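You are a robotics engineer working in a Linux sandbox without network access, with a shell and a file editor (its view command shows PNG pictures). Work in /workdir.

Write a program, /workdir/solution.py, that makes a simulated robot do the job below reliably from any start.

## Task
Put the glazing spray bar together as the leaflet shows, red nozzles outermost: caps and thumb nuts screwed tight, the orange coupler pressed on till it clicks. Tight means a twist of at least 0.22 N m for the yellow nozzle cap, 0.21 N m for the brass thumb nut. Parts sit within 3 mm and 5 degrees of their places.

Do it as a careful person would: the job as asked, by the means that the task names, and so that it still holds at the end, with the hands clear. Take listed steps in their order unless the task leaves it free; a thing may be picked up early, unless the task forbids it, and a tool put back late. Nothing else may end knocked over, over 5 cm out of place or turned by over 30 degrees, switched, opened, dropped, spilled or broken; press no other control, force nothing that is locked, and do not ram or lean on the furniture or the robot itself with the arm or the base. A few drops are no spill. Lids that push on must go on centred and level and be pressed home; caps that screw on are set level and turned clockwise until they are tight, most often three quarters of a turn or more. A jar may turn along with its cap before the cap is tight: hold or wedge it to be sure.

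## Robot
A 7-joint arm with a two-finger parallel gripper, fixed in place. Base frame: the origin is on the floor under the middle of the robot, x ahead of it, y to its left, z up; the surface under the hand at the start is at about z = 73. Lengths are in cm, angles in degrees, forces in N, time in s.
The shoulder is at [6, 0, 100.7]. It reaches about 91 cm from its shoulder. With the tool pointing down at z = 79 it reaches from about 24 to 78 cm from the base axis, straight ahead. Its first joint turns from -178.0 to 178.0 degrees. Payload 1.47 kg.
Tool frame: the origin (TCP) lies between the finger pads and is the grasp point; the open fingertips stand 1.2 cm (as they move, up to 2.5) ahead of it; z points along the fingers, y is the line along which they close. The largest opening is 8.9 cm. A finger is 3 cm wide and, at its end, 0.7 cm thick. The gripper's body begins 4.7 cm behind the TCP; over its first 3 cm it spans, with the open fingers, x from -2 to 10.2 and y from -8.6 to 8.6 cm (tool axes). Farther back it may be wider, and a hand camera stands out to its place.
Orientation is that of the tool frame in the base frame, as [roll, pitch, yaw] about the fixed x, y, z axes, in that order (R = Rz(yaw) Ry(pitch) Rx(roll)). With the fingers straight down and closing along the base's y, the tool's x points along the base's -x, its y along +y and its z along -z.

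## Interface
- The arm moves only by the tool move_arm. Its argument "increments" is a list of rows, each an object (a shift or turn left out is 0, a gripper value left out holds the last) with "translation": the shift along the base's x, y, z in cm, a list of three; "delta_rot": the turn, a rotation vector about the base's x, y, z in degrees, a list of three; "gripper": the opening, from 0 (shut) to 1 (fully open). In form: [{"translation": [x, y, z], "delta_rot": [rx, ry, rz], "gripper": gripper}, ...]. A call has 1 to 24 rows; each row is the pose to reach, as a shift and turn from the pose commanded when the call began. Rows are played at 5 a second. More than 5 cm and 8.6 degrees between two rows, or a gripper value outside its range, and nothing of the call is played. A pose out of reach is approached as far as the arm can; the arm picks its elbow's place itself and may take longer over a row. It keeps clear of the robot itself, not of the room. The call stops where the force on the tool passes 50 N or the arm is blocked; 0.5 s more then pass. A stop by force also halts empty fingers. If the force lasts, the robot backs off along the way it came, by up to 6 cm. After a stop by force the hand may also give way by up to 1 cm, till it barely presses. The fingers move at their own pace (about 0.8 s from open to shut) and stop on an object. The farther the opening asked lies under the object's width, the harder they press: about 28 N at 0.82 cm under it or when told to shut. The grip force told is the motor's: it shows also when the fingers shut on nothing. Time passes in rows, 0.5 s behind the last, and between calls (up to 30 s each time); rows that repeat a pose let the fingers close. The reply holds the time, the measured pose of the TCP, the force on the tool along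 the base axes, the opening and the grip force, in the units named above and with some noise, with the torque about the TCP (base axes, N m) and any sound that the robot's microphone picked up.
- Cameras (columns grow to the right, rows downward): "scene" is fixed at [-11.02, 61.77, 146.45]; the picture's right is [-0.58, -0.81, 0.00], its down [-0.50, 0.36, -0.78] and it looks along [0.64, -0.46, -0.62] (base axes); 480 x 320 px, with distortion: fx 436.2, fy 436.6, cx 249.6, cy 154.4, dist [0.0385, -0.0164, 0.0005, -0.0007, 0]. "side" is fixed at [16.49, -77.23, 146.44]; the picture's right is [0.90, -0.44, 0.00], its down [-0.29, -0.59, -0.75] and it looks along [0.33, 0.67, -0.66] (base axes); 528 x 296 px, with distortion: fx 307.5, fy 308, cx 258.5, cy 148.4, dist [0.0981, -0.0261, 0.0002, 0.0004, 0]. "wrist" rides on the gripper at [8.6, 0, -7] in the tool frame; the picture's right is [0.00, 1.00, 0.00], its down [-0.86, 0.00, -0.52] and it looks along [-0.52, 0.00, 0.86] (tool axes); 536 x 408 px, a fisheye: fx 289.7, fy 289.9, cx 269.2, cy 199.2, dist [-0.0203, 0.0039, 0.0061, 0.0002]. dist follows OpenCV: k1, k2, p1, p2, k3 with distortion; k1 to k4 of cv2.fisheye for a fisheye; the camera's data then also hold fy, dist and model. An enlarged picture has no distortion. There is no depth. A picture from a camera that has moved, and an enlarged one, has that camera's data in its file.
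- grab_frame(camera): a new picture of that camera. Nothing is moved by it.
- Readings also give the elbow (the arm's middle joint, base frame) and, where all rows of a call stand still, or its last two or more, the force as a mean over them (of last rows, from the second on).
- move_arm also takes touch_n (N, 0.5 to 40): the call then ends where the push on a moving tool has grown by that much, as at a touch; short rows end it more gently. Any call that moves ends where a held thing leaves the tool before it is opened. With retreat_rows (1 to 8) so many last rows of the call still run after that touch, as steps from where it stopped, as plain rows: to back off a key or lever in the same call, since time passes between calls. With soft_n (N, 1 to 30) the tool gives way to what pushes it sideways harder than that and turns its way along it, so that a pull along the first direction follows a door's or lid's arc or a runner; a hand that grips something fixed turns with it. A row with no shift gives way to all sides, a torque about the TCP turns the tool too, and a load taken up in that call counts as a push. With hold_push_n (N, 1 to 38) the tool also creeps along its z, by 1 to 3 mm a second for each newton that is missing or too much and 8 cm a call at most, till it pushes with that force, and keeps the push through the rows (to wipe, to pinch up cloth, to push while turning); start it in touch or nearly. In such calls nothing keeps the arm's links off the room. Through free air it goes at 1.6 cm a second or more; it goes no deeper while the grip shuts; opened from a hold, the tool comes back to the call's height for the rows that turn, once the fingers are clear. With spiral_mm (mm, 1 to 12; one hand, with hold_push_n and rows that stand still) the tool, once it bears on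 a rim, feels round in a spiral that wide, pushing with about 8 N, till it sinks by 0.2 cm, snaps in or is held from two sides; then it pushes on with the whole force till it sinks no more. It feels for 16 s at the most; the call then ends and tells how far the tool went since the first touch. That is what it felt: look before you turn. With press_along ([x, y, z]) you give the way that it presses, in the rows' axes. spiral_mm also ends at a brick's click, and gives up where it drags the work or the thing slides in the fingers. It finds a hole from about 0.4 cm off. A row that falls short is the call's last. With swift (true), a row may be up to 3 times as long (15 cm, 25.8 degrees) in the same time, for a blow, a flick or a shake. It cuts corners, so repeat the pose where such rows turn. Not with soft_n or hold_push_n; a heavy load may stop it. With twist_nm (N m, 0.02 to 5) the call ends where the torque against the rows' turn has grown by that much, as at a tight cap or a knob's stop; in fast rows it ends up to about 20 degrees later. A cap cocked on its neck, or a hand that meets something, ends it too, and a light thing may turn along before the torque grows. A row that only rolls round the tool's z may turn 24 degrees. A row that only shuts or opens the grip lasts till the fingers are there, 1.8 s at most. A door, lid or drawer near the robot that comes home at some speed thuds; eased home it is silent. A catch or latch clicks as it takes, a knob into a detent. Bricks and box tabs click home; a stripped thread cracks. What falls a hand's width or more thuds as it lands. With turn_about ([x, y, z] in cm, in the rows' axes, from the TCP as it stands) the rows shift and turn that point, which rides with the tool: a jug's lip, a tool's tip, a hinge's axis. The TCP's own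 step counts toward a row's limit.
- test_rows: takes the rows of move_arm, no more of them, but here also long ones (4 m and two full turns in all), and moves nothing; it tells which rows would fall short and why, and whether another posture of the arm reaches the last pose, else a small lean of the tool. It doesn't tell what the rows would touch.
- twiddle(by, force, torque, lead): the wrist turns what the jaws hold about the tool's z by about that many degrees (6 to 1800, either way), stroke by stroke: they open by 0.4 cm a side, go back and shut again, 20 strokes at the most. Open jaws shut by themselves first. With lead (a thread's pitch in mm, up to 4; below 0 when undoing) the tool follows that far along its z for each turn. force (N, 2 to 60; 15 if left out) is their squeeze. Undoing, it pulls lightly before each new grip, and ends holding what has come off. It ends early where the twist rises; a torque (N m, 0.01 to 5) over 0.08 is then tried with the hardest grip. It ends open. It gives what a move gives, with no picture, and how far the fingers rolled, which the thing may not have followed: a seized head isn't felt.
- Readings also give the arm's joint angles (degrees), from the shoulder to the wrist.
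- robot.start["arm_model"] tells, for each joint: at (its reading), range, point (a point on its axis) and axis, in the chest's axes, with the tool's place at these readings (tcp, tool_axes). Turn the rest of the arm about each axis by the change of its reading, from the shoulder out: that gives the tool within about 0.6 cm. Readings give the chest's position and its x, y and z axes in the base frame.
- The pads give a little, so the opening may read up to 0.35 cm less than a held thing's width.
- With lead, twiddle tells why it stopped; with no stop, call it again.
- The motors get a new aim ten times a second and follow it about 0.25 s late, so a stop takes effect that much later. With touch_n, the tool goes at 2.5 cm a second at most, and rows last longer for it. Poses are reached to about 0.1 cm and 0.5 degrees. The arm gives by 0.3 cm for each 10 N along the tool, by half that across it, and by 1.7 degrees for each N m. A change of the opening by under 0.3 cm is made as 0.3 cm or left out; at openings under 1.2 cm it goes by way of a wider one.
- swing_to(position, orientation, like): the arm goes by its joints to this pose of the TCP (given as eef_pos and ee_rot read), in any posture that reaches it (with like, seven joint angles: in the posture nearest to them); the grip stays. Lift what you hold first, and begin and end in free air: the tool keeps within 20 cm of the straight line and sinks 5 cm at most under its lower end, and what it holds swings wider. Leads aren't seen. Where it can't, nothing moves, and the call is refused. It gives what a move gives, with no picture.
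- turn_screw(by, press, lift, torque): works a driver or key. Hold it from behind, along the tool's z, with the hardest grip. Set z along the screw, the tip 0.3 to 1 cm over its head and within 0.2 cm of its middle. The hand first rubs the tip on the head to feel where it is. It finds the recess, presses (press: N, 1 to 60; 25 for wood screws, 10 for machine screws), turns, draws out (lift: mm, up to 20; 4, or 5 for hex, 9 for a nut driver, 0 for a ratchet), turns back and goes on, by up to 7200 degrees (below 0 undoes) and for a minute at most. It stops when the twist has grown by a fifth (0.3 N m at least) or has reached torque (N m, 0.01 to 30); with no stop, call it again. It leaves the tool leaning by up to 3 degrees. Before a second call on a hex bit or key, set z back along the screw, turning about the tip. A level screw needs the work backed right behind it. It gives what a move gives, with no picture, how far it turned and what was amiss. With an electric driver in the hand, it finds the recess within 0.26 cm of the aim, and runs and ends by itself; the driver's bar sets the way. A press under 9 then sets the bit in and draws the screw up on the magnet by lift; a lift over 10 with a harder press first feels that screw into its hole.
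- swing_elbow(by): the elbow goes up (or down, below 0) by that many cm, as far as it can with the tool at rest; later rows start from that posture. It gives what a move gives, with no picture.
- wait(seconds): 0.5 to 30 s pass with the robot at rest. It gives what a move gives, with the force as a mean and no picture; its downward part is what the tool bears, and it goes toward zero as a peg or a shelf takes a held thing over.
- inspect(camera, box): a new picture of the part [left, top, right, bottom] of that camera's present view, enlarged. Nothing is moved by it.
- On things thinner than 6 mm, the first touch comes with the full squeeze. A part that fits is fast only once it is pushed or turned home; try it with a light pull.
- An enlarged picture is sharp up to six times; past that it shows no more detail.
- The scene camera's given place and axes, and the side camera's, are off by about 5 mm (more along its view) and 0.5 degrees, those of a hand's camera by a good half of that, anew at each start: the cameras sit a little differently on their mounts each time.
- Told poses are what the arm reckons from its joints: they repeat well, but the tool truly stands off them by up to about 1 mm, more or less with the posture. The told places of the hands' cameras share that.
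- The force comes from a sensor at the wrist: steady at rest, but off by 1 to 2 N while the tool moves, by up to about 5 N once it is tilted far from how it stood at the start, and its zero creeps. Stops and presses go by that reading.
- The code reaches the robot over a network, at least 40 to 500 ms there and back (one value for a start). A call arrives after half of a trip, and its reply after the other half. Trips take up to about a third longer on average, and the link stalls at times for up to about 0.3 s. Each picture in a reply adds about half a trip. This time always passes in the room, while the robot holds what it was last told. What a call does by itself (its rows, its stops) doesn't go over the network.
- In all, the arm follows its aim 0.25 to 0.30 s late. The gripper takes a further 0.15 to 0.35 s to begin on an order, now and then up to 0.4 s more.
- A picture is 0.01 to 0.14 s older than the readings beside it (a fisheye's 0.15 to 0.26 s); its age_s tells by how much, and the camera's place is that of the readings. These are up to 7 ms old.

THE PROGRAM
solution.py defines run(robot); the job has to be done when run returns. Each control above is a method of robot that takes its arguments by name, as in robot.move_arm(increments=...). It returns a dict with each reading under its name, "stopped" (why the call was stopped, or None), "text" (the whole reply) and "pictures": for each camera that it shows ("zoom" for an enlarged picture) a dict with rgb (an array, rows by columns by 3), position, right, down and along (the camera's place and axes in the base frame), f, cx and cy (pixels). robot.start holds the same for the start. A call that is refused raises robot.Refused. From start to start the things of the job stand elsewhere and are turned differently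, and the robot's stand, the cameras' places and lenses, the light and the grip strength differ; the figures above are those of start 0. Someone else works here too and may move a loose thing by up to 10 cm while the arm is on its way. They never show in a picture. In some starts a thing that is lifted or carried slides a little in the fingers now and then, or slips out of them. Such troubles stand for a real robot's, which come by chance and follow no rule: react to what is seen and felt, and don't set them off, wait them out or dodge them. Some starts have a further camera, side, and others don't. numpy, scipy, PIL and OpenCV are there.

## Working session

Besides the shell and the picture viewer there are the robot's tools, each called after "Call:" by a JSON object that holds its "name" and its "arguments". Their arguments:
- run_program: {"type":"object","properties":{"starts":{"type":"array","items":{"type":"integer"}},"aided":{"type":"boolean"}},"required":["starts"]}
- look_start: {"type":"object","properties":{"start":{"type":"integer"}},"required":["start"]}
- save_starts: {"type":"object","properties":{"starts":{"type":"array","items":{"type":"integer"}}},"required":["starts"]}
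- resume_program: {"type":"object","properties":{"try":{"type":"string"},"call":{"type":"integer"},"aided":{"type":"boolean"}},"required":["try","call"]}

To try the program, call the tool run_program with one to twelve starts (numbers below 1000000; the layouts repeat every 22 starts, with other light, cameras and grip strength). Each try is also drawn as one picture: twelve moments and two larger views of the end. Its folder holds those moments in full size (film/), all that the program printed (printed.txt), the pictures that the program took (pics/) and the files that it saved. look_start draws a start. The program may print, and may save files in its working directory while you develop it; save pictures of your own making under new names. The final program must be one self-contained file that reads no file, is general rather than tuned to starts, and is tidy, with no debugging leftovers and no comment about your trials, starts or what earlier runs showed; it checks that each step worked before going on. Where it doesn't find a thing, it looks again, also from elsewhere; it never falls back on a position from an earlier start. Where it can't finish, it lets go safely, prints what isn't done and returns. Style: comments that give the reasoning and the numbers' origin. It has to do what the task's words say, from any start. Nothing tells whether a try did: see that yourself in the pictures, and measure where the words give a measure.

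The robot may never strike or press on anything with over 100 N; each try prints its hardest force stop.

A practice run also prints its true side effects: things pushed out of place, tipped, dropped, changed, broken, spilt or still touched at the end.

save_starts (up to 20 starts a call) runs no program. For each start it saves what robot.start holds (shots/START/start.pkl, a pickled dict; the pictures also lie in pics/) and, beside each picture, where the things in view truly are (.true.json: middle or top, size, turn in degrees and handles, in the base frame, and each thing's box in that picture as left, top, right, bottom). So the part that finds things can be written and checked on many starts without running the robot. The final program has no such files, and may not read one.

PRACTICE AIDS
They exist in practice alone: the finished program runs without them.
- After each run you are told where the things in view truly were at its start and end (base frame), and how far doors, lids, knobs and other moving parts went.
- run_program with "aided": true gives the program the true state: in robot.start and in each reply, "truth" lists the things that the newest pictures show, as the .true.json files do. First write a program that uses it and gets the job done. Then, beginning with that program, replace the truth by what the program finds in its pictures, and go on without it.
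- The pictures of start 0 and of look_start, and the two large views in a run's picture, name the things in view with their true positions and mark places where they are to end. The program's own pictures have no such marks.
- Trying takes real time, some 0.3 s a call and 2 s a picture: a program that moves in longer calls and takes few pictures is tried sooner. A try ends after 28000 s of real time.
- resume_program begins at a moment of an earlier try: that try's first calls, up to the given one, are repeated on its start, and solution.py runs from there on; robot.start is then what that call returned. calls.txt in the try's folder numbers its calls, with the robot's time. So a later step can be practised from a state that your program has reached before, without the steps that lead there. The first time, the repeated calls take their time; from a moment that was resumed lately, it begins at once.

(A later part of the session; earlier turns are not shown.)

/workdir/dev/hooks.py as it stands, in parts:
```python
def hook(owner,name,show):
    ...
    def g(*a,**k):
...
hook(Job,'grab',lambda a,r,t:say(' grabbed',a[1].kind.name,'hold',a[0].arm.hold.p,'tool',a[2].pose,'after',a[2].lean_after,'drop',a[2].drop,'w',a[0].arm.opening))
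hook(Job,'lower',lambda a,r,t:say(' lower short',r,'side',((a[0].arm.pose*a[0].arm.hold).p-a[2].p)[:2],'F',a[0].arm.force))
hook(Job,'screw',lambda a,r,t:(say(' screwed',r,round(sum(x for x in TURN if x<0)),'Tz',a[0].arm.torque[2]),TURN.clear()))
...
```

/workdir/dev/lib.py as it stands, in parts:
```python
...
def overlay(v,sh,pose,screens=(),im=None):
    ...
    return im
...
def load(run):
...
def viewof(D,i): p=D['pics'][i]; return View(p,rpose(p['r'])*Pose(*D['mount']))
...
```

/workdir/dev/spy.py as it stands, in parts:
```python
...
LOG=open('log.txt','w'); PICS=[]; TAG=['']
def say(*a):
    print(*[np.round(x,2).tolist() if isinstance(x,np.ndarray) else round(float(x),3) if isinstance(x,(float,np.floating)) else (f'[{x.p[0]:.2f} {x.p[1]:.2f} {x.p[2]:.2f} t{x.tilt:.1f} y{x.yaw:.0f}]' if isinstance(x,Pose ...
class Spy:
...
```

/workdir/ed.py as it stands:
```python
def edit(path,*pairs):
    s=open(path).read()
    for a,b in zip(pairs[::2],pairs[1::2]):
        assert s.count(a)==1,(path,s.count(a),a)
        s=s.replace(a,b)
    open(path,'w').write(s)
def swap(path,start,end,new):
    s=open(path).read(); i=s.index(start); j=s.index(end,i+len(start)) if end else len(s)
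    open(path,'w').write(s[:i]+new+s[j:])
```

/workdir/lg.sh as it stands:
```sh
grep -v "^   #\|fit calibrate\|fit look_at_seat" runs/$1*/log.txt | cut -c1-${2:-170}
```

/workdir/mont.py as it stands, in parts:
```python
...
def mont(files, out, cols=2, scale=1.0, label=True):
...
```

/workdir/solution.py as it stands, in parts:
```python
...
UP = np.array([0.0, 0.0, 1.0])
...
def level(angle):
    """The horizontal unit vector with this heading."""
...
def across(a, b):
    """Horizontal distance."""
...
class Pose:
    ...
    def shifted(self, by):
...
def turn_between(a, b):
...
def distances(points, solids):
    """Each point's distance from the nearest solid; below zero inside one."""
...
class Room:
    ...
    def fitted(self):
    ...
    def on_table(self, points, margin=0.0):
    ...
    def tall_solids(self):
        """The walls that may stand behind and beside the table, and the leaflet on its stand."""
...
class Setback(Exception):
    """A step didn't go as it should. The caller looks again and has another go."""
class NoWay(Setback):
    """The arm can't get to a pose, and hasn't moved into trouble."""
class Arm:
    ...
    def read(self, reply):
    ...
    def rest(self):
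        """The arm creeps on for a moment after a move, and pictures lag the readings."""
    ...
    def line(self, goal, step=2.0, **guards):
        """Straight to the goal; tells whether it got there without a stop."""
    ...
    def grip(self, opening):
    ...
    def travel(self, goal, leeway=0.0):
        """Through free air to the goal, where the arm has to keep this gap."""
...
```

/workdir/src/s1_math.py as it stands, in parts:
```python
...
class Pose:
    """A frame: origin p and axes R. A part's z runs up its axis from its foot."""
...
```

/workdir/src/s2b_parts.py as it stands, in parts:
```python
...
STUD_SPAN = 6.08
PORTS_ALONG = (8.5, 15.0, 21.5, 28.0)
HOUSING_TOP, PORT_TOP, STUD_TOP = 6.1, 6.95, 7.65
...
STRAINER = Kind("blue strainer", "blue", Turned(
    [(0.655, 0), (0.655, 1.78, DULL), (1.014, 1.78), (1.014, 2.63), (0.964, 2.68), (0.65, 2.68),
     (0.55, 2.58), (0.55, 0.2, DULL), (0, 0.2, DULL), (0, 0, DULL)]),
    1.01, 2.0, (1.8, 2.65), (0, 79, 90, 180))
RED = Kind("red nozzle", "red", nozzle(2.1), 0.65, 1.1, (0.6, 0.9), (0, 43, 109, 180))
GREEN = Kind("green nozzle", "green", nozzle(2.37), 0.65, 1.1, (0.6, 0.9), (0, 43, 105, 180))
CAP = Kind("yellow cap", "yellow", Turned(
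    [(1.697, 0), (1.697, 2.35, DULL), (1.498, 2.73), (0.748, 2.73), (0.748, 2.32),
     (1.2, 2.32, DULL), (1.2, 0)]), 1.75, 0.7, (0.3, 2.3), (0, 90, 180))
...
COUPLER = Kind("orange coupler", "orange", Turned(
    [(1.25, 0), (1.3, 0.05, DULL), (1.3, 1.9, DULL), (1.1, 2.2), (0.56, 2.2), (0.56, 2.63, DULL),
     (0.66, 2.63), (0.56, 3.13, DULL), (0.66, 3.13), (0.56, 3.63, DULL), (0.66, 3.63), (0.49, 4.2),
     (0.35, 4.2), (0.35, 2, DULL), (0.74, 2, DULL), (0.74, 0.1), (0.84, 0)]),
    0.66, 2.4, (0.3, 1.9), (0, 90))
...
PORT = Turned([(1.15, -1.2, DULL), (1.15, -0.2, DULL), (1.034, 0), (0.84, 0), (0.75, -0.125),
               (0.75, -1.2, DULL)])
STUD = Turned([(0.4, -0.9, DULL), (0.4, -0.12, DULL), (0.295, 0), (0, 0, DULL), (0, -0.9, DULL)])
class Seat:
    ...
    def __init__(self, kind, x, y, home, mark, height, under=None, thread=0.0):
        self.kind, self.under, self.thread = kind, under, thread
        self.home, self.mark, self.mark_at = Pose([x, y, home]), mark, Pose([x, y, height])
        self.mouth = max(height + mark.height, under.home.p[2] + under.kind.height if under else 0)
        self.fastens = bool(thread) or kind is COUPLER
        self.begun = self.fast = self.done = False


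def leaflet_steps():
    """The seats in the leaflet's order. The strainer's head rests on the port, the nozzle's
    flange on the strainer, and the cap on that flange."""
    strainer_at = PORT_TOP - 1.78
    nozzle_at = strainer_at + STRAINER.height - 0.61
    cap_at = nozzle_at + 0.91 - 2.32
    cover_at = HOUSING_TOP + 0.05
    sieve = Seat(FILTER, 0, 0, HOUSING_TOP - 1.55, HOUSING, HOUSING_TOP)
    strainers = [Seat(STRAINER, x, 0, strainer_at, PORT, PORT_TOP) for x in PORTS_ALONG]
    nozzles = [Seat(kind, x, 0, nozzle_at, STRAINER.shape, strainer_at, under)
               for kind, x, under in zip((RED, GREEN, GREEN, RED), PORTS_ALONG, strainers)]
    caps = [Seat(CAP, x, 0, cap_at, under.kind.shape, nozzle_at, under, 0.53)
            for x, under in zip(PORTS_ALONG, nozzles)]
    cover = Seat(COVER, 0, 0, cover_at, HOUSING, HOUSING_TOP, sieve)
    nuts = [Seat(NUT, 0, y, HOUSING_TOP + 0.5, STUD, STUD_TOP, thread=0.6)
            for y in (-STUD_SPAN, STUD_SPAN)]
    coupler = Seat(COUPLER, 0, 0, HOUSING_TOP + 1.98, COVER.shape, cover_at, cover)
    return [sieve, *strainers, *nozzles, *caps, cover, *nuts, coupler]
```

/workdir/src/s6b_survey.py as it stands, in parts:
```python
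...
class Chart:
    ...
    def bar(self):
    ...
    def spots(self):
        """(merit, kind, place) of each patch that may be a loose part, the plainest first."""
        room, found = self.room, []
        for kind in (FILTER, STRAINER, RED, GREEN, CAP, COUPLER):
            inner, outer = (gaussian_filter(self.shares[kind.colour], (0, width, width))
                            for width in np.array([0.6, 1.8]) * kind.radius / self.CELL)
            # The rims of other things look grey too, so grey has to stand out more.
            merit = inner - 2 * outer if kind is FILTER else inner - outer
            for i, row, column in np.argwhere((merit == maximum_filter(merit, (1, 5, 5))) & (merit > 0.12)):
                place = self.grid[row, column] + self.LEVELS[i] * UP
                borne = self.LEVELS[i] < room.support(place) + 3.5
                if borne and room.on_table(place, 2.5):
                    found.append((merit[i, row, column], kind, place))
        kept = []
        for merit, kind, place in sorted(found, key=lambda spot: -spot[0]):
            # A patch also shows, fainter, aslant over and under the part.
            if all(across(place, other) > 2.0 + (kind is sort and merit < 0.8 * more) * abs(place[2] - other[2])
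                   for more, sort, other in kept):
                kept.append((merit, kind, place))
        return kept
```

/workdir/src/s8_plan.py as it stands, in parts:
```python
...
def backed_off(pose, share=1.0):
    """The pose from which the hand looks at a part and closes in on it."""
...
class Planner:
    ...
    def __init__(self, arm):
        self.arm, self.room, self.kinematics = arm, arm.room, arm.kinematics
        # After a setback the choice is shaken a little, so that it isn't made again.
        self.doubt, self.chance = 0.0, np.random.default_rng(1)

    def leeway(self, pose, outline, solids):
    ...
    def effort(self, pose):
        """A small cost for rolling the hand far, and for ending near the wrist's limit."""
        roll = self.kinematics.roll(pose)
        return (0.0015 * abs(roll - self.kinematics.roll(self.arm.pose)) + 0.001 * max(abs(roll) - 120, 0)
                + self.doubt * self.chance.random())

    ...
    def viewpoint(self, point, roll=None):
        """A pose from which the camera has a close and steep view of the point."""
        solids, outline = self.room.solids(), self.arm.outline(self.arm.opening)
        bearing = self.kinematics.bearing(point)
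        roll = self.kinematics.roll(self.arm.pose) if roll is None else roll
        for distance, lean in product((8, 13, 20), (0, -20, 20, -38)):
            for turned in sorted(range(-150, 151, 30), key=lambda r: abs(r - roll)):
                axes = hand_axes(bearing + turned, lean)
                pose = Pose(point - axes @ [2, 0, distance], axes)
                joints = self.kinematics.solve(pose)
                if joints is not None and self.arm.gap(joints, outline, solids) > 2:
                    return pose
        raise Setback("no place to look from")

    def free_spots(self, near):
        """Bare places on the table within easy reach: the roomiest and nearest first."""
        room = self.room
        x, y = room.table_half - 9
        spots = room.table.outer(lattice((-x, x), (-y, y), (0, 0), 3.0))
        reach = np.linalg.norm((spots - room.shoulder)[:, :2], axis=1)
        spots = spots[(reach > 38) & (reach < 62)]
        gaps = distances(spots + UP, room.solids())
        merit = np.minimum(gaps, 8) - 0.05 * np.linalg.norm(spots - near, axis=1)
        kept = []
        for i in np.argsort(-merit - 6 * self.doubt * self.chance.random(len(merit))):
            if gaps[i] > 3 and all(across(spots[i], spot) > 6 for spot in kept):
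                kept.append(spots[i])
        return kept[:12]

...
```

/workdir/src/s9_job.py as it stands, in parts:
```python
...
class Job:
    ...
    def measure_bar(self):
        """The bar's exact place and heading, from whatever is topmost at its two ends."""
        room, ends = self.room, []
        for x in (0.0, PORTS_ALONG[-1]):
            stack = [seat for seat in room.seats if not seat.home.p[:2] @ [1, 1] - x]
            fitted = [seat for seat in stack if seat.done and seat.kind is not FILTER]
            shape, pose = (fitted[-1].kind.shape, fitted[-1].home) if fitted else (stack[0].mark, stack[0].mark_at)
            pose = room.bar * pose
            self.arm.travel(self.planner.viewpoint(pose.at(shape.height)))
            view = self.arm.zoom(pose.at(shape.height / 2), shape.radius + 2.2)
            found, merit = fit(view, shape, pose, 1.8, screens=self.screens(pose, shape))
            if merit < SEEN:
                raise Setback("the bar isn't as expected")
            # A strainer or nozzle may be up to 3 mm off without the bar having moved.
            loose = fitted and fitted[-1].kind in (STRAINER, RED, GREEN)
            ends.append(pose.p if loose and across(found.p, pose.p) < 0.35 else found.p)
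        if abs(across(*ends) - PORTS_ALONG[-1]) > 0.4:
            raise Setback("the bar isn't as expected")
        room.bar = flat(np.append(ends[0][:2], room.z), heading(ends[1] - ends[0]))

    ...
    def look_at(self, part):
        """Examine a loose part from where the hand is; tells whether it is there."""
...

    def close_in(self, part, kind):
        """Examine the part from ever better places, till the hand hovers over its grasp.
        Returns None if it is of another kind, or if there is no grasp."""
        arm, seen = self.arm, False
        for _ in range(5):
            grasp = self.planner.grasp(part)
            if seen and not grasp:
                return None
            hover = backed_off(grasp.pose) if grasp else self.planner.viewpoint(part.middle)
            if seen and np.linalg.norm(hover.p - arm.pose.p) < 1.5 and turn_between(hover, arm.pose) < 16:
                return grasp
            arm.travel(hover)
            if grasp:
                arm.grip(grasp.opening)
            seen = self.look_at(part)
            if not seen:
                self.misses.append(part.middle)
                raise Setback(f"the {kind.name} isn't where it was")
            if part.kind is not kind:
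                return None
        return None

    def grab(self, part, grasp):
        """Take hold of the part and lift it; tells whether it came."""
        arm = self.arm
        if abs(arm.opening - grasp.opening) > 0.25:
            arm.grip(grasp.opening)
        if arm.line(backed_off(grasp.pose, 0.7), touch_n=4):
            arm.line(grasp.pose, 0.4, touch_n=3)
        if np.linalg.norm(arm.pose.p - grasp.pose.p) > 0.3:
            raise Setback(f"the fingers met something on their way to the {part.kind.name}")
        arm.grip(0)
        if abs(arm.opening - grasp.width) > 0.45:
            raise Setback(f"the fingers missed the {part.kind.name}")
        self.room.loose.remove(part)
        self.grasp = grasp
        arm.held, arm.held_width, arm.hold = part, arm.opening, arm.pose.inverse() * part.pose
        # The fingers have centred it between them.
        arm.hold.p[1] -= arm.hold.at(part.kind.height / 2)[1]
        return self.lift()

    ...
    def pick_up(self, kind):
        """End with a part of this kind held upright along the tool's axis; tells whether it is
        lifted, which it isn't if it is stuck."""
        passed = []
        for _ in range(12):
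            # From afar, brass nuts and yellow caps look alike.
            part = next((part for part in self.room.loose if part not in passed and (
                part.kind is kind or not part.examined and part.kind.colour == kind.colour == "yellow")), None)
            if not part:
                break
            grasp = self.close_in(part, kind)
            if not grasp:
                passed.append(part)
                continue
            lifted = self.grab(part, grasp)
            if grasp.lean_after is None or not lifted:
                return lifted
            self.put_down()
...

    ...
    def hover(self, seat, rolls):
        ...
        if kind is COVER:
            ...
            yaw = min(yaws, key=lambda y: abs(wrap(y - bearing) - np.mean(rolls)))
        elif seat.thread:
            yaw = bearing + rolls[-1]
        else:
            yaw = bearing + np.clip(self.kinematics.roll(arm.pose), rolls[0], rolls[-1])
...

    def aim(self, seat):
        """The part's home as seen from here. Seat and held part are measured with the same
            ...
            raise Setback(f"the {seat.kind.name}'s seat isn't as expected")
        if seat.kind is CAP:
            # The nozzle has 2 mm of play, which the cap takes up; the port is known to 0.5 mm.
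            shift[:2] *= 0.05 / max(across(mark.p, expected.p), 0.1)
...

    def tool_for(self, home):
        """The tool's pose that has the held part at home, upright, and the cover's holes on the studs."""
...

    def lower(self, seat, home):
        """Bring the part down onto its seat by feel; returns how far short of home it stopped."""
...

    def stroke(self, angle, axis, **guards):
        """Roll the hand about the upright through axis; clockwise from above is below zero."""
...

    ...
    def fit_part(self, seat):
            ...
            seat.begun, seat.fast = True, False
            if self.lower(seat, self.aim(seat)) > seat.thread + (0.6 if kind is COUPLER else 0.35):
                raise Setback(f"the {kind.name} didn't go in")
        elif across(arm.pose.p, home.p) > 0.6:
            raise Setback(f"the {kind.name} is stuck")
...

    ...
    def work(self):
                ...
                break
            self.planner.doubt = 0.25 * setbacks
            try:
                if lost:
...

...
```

```bash
cd /workdir
sh lg.sh 016_start1 150 | grep "fit - \(port\|.* nozzle\|blue\)\|fit measure\|^bar\|SETB" | awk '!/m 0.[0-6]/'; cat > /tmp/a.py <<'EOF'
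import sys; sys.path+=['/workdir/dev']
from lib import *
D=load('016_start1'); ims=[]; bar=Pose(*D['bar'])
I=[i for i,p in enumerate(D['pics']) if p.get('shape') in('red nozzle','green nozzle') and 'guess' in p and 'kind0' not in p and p['r']['grip_width']>3]
J=[i for i,p in enumerate(D['pics']) if p.get('shape')=='port']
print(I,J)
for i in I[2:6]+J[-2:]:
    p=D['pics'][i]; v=viewof(D,i); g=Pose(*p['guess']); ims.append(overlay(v,PORT,Pose([*g.p[:2],bar.p[2]+PORT_TOP])))
mont(ims,'/tmp/m.png',3,0.8)
EOF
python3 /tmp/a.py
```

```text
 fit measure_bar housing d [-0.02, 0.01, 0.13] tilt 0.2 m 0.79 pic 18
 fit measure_bar port d [-0.5, 0.03, 0.03] tilt 0.1 m 0.82 pic 19
bar [41.10 12.39 73.05 t0.0 y-86]
 fit - port d [0.01, 0.07, 0.03] tilt 0.4 m 0.772 pic 30
 fit - blue strainer d [-0.03, 0.15, 0.1] tilt 0.6 m 0.782 pic 33
 fit - port d [-0.05, 0.07, 0.03] tilt 0.4 m 0.748 pic 35
 fit - blue strainer d [-0.07, 0.12, 0.08] tilt 0.6 m 0.745 pic 38
 fit - blue strainer d [-0.07, 0.11, -0.51] tilt 0.5 m 0.738 pic 38
 fit - port d [-0.0, 0.07, 0.03] tilt 0.3 m 0.769 pic 40
 fit - blue strainer d [-0.01, 0.13, 0.06] tilt 0.5 m 0.76 pic 43
 fit - port d [-0.02, 0.09, 0.05] tilt 0.3 m 0.754 pic 45
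 fit - blue strainer d [0.03, 0.14, 0.09] tilt 0.6 m 0.768 pic 48
 fit - blue strainer d [-0.01, 0.11, 0.09] tilt 0.4 m 0.74 pic 50
 fit - red nozzle d [-0.0, 0.16, 0.14] tilt 0.3 m 0.757 pic 53
 fit - red nozzle d [-0.01, 0.15, -0.45] tilt 0.3 m 0.765 pic 53
 fit - blue strainer d [-0.08, 0.1, 0.1] tilt 0.3 m 0.739 pic 57
 fit - green nozzle d [-0.09, 0.18, 0.14] tilt 0.7 m 0.768 pic 60
 fit - blue strainer d [-0.03, 0.13, 0.09] tilt 0.3 m 0.742 pic 62
 fit - green nozzle d [-0.08, 0.18, 0.13] tilt 0.8 m 0.795 pic 65
 fit - blue strainer d [-0.02, 0.12, 0.08] tilt 0.4 m 0.74 pic 67
 fit - red nozzle d [0.02, 0.16, 0.14] tilt 0.3 m 0.827 pic 70
 fit - red nozzle d [0.02, 0.16, -0.46] tilt 0.3 m 0.825 pic 70
 fit - red nozzle d [0.02, 0.14, 0.16] tilt 0.1 m 0.857 pic 74
 fit - green nozzle d [-0.08, 0.16, 0.13] tilt 0.2 m 0.816 pic 79
 fit - green nozzle d [-0.13, 0.18, 0.13] tilt 0.2 m 0.783 pic 84
 fit - red nozzle d [-0.02, 0.21, 0.14] tilt 0.2 m 0.86 pic 91
SETBACK the yellow cap didn't go in
 fit measure_bar housing d [-0.06, -0.01, 0.12] tilt 0.3 m 0.875 pic 103
 fit measure_bar red nozzle d [-0.03, 0.21, 0.11] tilt 0.5 m 0.826 pic 104
bar [41.04 12.38 73.05 t0.0 y-85]
 fit - red nozzle d [-0.05, 0.18, 0.14] tilt 0.2 m 0.855 pic 110
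SETBACK the yellow cap didn't go in
 fit measure_bar housing d [0.01, -0.01, 0.13] tilt 0.3 m 0.879 pic 122
 fit measure_bar red nozzle d [-0.04, 0.21, 0.1] tilt 0.5 m 0.846 pic 123
bar [41.06 12.37 73.05 t0.0 y-85]
 fit - red nozzle d [-0.04, 0.18, 0.14] tilt 0.3 m 0.856 pic 128
[74, 79, 84, 91, 104, 110, 123, 128] [19, 30, 35, 40, 45]
```

View /tmp/m.png

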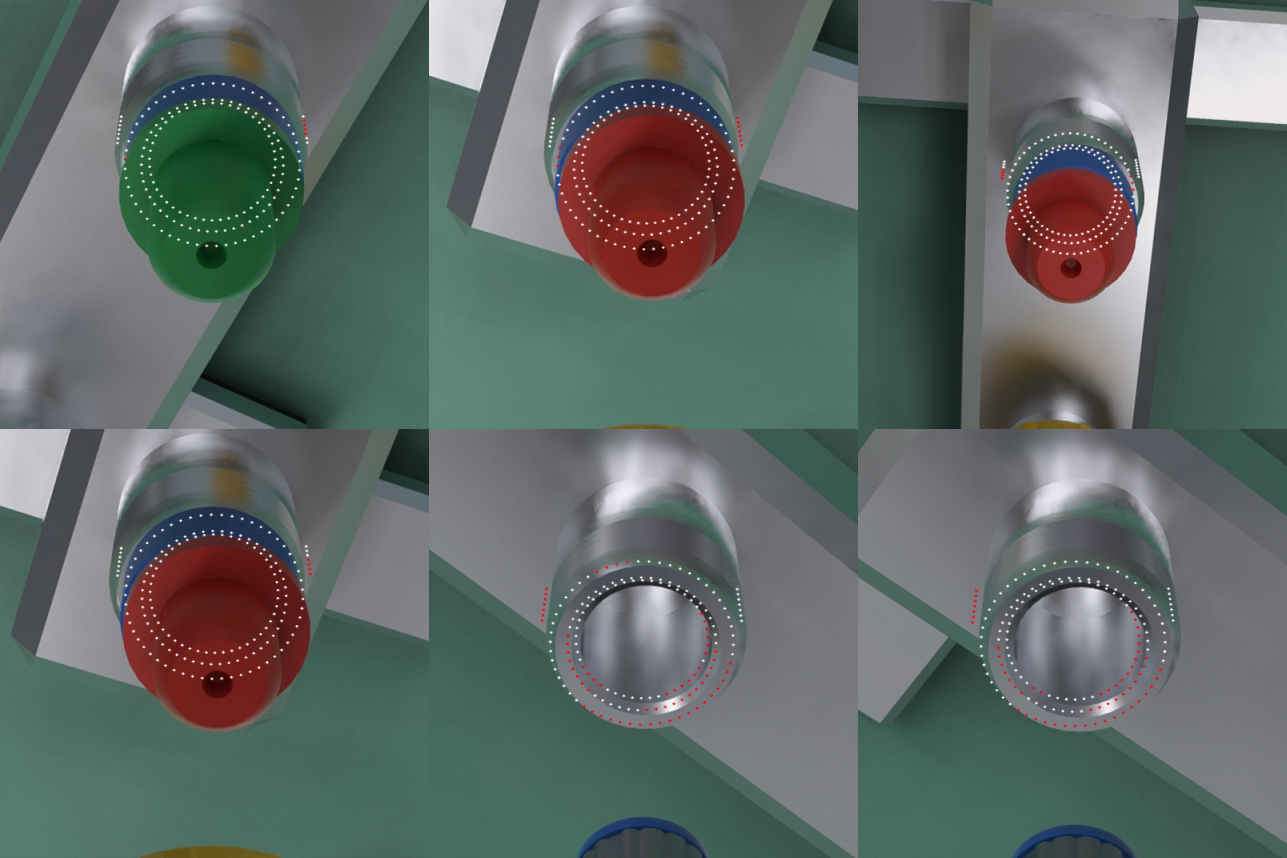

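```bash
cd /workdir && cat > /tmp/a.py <<'EOF'
import sys; sys.path+=['/workdir/dev']
from lib import *
for run in('015','016_start1','016_start3','010'):
    D=load(run); bar=Pose(*D['bar'])
    print(run,[(p['shape'][0],((Pose(*p['pose']).p-Pose(*p['guess']).p)@bar.R).round(2).tolist()) for p in D['pics'] if p.get('shape') in('port','stud','housing') and p['tag']==''])
EOF
python3 /tmp/a.py; sh lg.sh 016_start2 190 | grep -B6 -A3 "no place to look"; grep -c noway runs/016*/log.txt
```

```text
015 [('h', [-0.01, -0.01, 0.06]), ('p', [-0.05, -0.0, -0.05]), ('p', [-0.03, 0.02, -0.05]), ('p', [-0.04, 0.01, -0.05]), ('p', [-0.04, -0.0, -0.04]), ('h', [0.06, 0.01, 0.06]), ('s', [0.06, -0.02, 0.03]), ('s', [0.02, 0.04, 0.02])]
016_start1 [('h', [0.0, 0.02, 0.14]), ('p', [-0.07, 0.01, 0.03]), ('p', [-0.07, -0.04, 0.03]), ('p', [-0.07, 0.0, 0.03]), ('p', [-0.09, -0.01, 0.05]), ('h', [-0.0, 0.02, 0.16]), ('s', [-0.04, -0.01, 0.11]), ('s', [0.02, 0.02, 0.12])]
016_start3 [('h', [0.01, -0.03, 0.02]), ('p', [-0.02, -0.01, -0.12]), ('p', [-0.01, -0.02, -0.13]), ('p', [-0.01, 0.06, -0.08]), ('p', [-0.0, 0.03, -0.12]), ('h', [0.01, -0.08, 0.01]), ('s', [0.03, -0.06, -0.01]), ('s', [-0.03, -0.01, 0.01])]
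010 [('h', [0.05, -0.0, 0.07]), ('h', [-0.02, 0.0, 0.05]), ('h', [0.01, 0.01, 0.07]), ('p', [0.02, -0.03, -0.05]), ('h', [0.04, -0.02, 0.08]), ('s', [0.03, -0.03, -0.0])]
CHECK white filter False m 0.205 None None
 examine white filter [49.00 1.20 73.12 t0.0 y0] -> white filter [48.90 1.19 72.99 t0.3 y0] m 0.774 pic 171 0.1s
 examine white filter [48.90 1.19 72.99 t0.3 y0] -> white filter [48.89 1.20 73.00 t0.4 y0] m 0.761 pic 172 0.1s
 examine white filter [48.89 1.20 73.00 t0.4 y0] -> white filter [48.85 1.20 73.00 t0.1 y0] m 0.773 pic 173 0.1s
 examine white filter [48.85 1.20 73.00 t0.1 y0] -> white filter [48.89 1.20 73.01 t0.4 y0] m 0.758 pic 174 0.0s
 examine white filter [48.89 1.20 73.01 t0.4 y0] -> white filter [48.88 1.19 73.01 t0.4 y0] m 0.761 pic 175 0.1s
SETBACK no place to look from
runs/016_start1/log.txt:0
runs/016_start2/log.txt:0
runs/016_start3/log.txt:0
```

```bash
cd /workdir && python3 - <<'EOF'
from ed import *
P='src/s2b_parts.py'; J='src/s9_job.py'; L='src/s8_plan.py'
edit(P,"(8.5, 15.0, 21.5, 28.0)","(8.47, 14.97, 21.47, 27.97)","HOUSING_TOP - 1.55","HOUSING_TOP - 1.62","HOUSING_TOP + 0.5, STUD","HOUSING_TOP + 0.56, STUD")
edit(L,'''        # After a setback the choice is shaken a little, so that it isn't made again.
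        self.doubt, self.chance = 0.0, np.random.default_rng(1)
''','''        self.setbacks = 0

    def whim(self, angle):
        """A cost that grows with each setback and points another way, so that no choice is made twice."""
        return 0.12 * min(self.setbacks, 4) * (1 + np.cos(np.radians(angle - 137.5 * self.setbacks)))
''','''                + self.doubt * self.chance.random())''','''                + self.whim(pose.yaw))''',
'''        raise Setback("no place to look from")''','''        raise NoWay("no place to look from")''',
'''        for i in np.argsort(-merit - 6 * self.doubt * self.chance.random(len(merit))):''','''        for i in np.argsort(5 * self.whim(9 * spots[:, 0] + 7 * spots[:, 1]) - merit):''')
edit(J,"            self.planner.doubt = 0.25 * setbacks\n","            self.planner.setbacks = setbacks\n")
swap(J,'    def close_in(self','    def grab(','''    def close_in(self, part, kind):
        """Examine the part from ever better places, till the hand hovers over its grasp.
        Returns None if it is of another kind, or if there is no grasp."""
        arm = self.arm
        for looks in range(4):
            grasp = self.planner.grasp(part)
            if looks and not grasp:
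                break
            hover = backed_off(grasp.pose) if grasp else self.planner.viewpoint(part.middle)
            if looks and np.linalg.norm(hover.p - arm.pose.p) < 1.5 and turn_between(hover, arm.pose) < 16:
                break
            arm.travel(hover)
            if looks == 3:
                break
            if grasp:
                arm.grip(grasp.opening)
            if not self.look_at(part):
                self.misses.append(part.middle)
                raise Setback(f"the {kind.name} isn't where it was")
            if part.kind is not kind:
                return None
        return grasp

''')
edit(J,'''            grasp = self.close_in(part, kind)
            if not grasp:
''','''            try:
                grasp = self.close_in(part, kind)
            except NoWay:
                grasp = None
            if not grasp:
''','''            # A strainer or nozzle may be up to 3 mm off without the bar having moved.
            loose = fitted and fitted[-1].kind in (STRAINER, RED, GREEN)
            ends.append(pose.p if loose and across(found.p, pose.p) < 0.35 else found.p)
''','''            # Once work has begun, a difference within the parts' play is no sign of a move.
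            play = 0.35 if fitted and fitted[-1].kind in (STRAINER, RED, GREEN) else 0.15
            same = room.seats[0].begun and across(found.p, pose.p) < play
            ends.append(pose.p if same else found.p)
''','''            stack = [seat for seat in room.seats if not seat.home.p[:2] @ [1, 1] - x]
''','''            stack = [seat for seat in room.seats if across(seat.home.p, [x, 0]) < 1]
''','''        elif seat.thread:
            yaw = bearing + rolls[-1]
''','''        elif seat.thread or kind is STRAINER:
            # Screwing starts from this end. The arm's errors repeat for the same posture, so
            # what is learnt about a port with the strainer then holds for the cap.
            yaw = bearing + rolls[-1]
''')
swap(J,'''        if seat.kind is CAP:
            # The nozzle has''','    def tool_for','''        if seat.kind is STRAINER:
            seat.port_error = shift
        elif seat.kind is CAP:
            # The nozzle hides the port, and has 2 mm of play on it.
            shift = seat.under.under.port_error
        return (self.room.bar * seat.home).shifted(shift)

''')
edit(P,"        self.begun = self.fast = self.done = False\n","        self.begun = self.fast = self.done = False\n        self.port_error = np.zeros(3)\n")
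swap(J,'    def lower(self','    def stroke(','''    def sink(self, seat, goal):
        """Straight down by feel; returns how far over the start of its fastening the part stopped."""
        arm = self.arm
        for touch in (3, 10, 20):
            arm.line(goal.shifted(-0.2 * UP), 0.2, touch_n=touch)
            arm.rest()
            short = arm.pose.p[2] - goal.p[2]
            # Only a part that is well inside its seat, where it may rub or tug, is pushed harder.
            if seat.fastens or not 0.15 < short < seat.mouth - seat.home.p[2] - 0.35:
                break
        return short

    def lower(self, seat, home):
        """Bring the part down onto its seat. If it meets a rim, feel round for the way in."""
        arm, home = self.arm, home.shifted(seat.thread * UP)
        over = UP * (seat.mouth - seat.home.p[2] - seat.thread + 0.5)
        arm.line(self.tool_for(home).shifted(over), 1.0, touch_n=4)
        goal = self.tool_for(home)
        for _ in range(2):
            if across((arm.pose * arm.hold).p, home.p) < 0.05 and turn_between(arm.pose, goal) < 0.8:
                break
            arm.line(goal.shifted(over))
            arm.rest()
        for angle in (0, 180, 90, 270, 45, 225, 135, 315, None):
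            short = self.sink(seat, goal)
            # The coupler's catch holds it 2 mm high till it is pressed.
            if short < (0.55 if seat.kind is COUPLER else 0.25):
                return
            if angle is not None:
                goal = self.tool_for(home).shifted(0.14 * level(angle))
                arm.line(arm.pose.shifted(0.3 * UP))
                arm.line(goal.shifted(UP * (short + 0.3)))
        raise Setback(f"the {seat.kind.name} didn't go in")

''')
edit(J,'''            if self.lower(seat, self.aim(seat)) > seat.thread + (0.6 if kind is COUPLER else 0.35):
                raise Setback(f"the {kind.name} didn't go in")
''','''            self.lower(seat, self.aim(seat))
''')
edit('src/s6b_survey.py',"                if borne and room.on_table(place, 2.5):","                if borne and room.on_table(place, 2.5) and distances(place[None], room.tall_solids()) > 0:")
edit('dev/hooks.py',"hook(Job,'lower',lambda a,r,t:say(' lower short',r,'side',((a[0].arm.pose*a[0].arm.hold).p-a[2].p)[:2],","hook(Job,'sink',lambda a,r,t:say(' sink short',r,'side',((a[0].arm.pose*a[0].arm.hold).p-(a[2]*a[0].arm.hold).p)[:2],")
edit('dev/spy.py',"def say(*a):\n    print(","def say(*a):\n    print(")
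EOF
grep -n "in('look_at'" dev/spy.py | cut -c1-200
cat > sm.py <<'EOF'
import sys,glob,re
for d in sorted(glob.glob(f'runs/{sys.argv[1]}*'),key=lambda d:int(d.split('start')[1].split('_')[0])):
    try: L=open(d+'/log.txt').read().split('\n')
    except FileNotFoundError: print(d,'no log'); continue
    g=lambda p:[m for l in L for m in re.findall(p,l)]
    mn=lambda p:min(map(float,g(p)),default=0)
    ch=[eval(x) for x in g(r'CHECK .* True m \S+ (\[.*\])')]
    print(d[5:],'z',g(r'^mount.* z (\S+)')[:1],'done',len(g('CHECK .* True')),'sinks',len(g(' sink short')),'regr',len(g(' put_down')),'minm ex',mn(r' examine .* m (\S+)'),'held',mn(r' held .* m (\S+)'),'chk',mn(r'CHECK .* True m ([\d.]+)'),
      'maxoff',max([max(map(abs,c[:2])) for c in ch],default=0),max([abs(c[2]) for c in ch],default=0),'turn',[int(x[1:]) for x in g(r'screwed \w+ (\S+)')],'Tz',max(map(float,g(r'move_arm .* Tz (\S+)')),default=0),'gf',max(map(float,g(r' gf (\S+)'))),'heard',sorted(set(g(r'heard: (.*)'))),'noway',len(g(' noway')))
EOF
python3 sm.py 016; python3 build.py dev/spy.py dev/hooks.py dev/full.py; python3 -m pyflakes solution.py | head
```

```text
016_start1 z ['73.05'] done 17 sinks 0 regr 7 minm ex 0.712 held 0.61 chk 0.674 maxoff 0.19 0.25 turn [1082, 1083, 1087, 1101, 2166, 2168] Tz 0.44 gf 28.7 heard ['snap'] noway 0
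016_start2 z ['73.121'] done 0 sinks 0 regr 8 minm ex 0.739 held 0.74 chk 0 maxoff 0 0 turn [] Tz 0.01 gf 28.8 heard [] noway 0
016_start3 z ['73.05'] done 17 sinks 0 regr 4 minm ex 0.745 held 0.46 chk 0.719 maxoff 0.14 0.26 turn [1094, 1090, 1088, 1083, 2174, 2177] Tz 0.33 gf 28.7 heard ['snap'] noway 0
1878 lines
python3.13: No module named pyflakes
```

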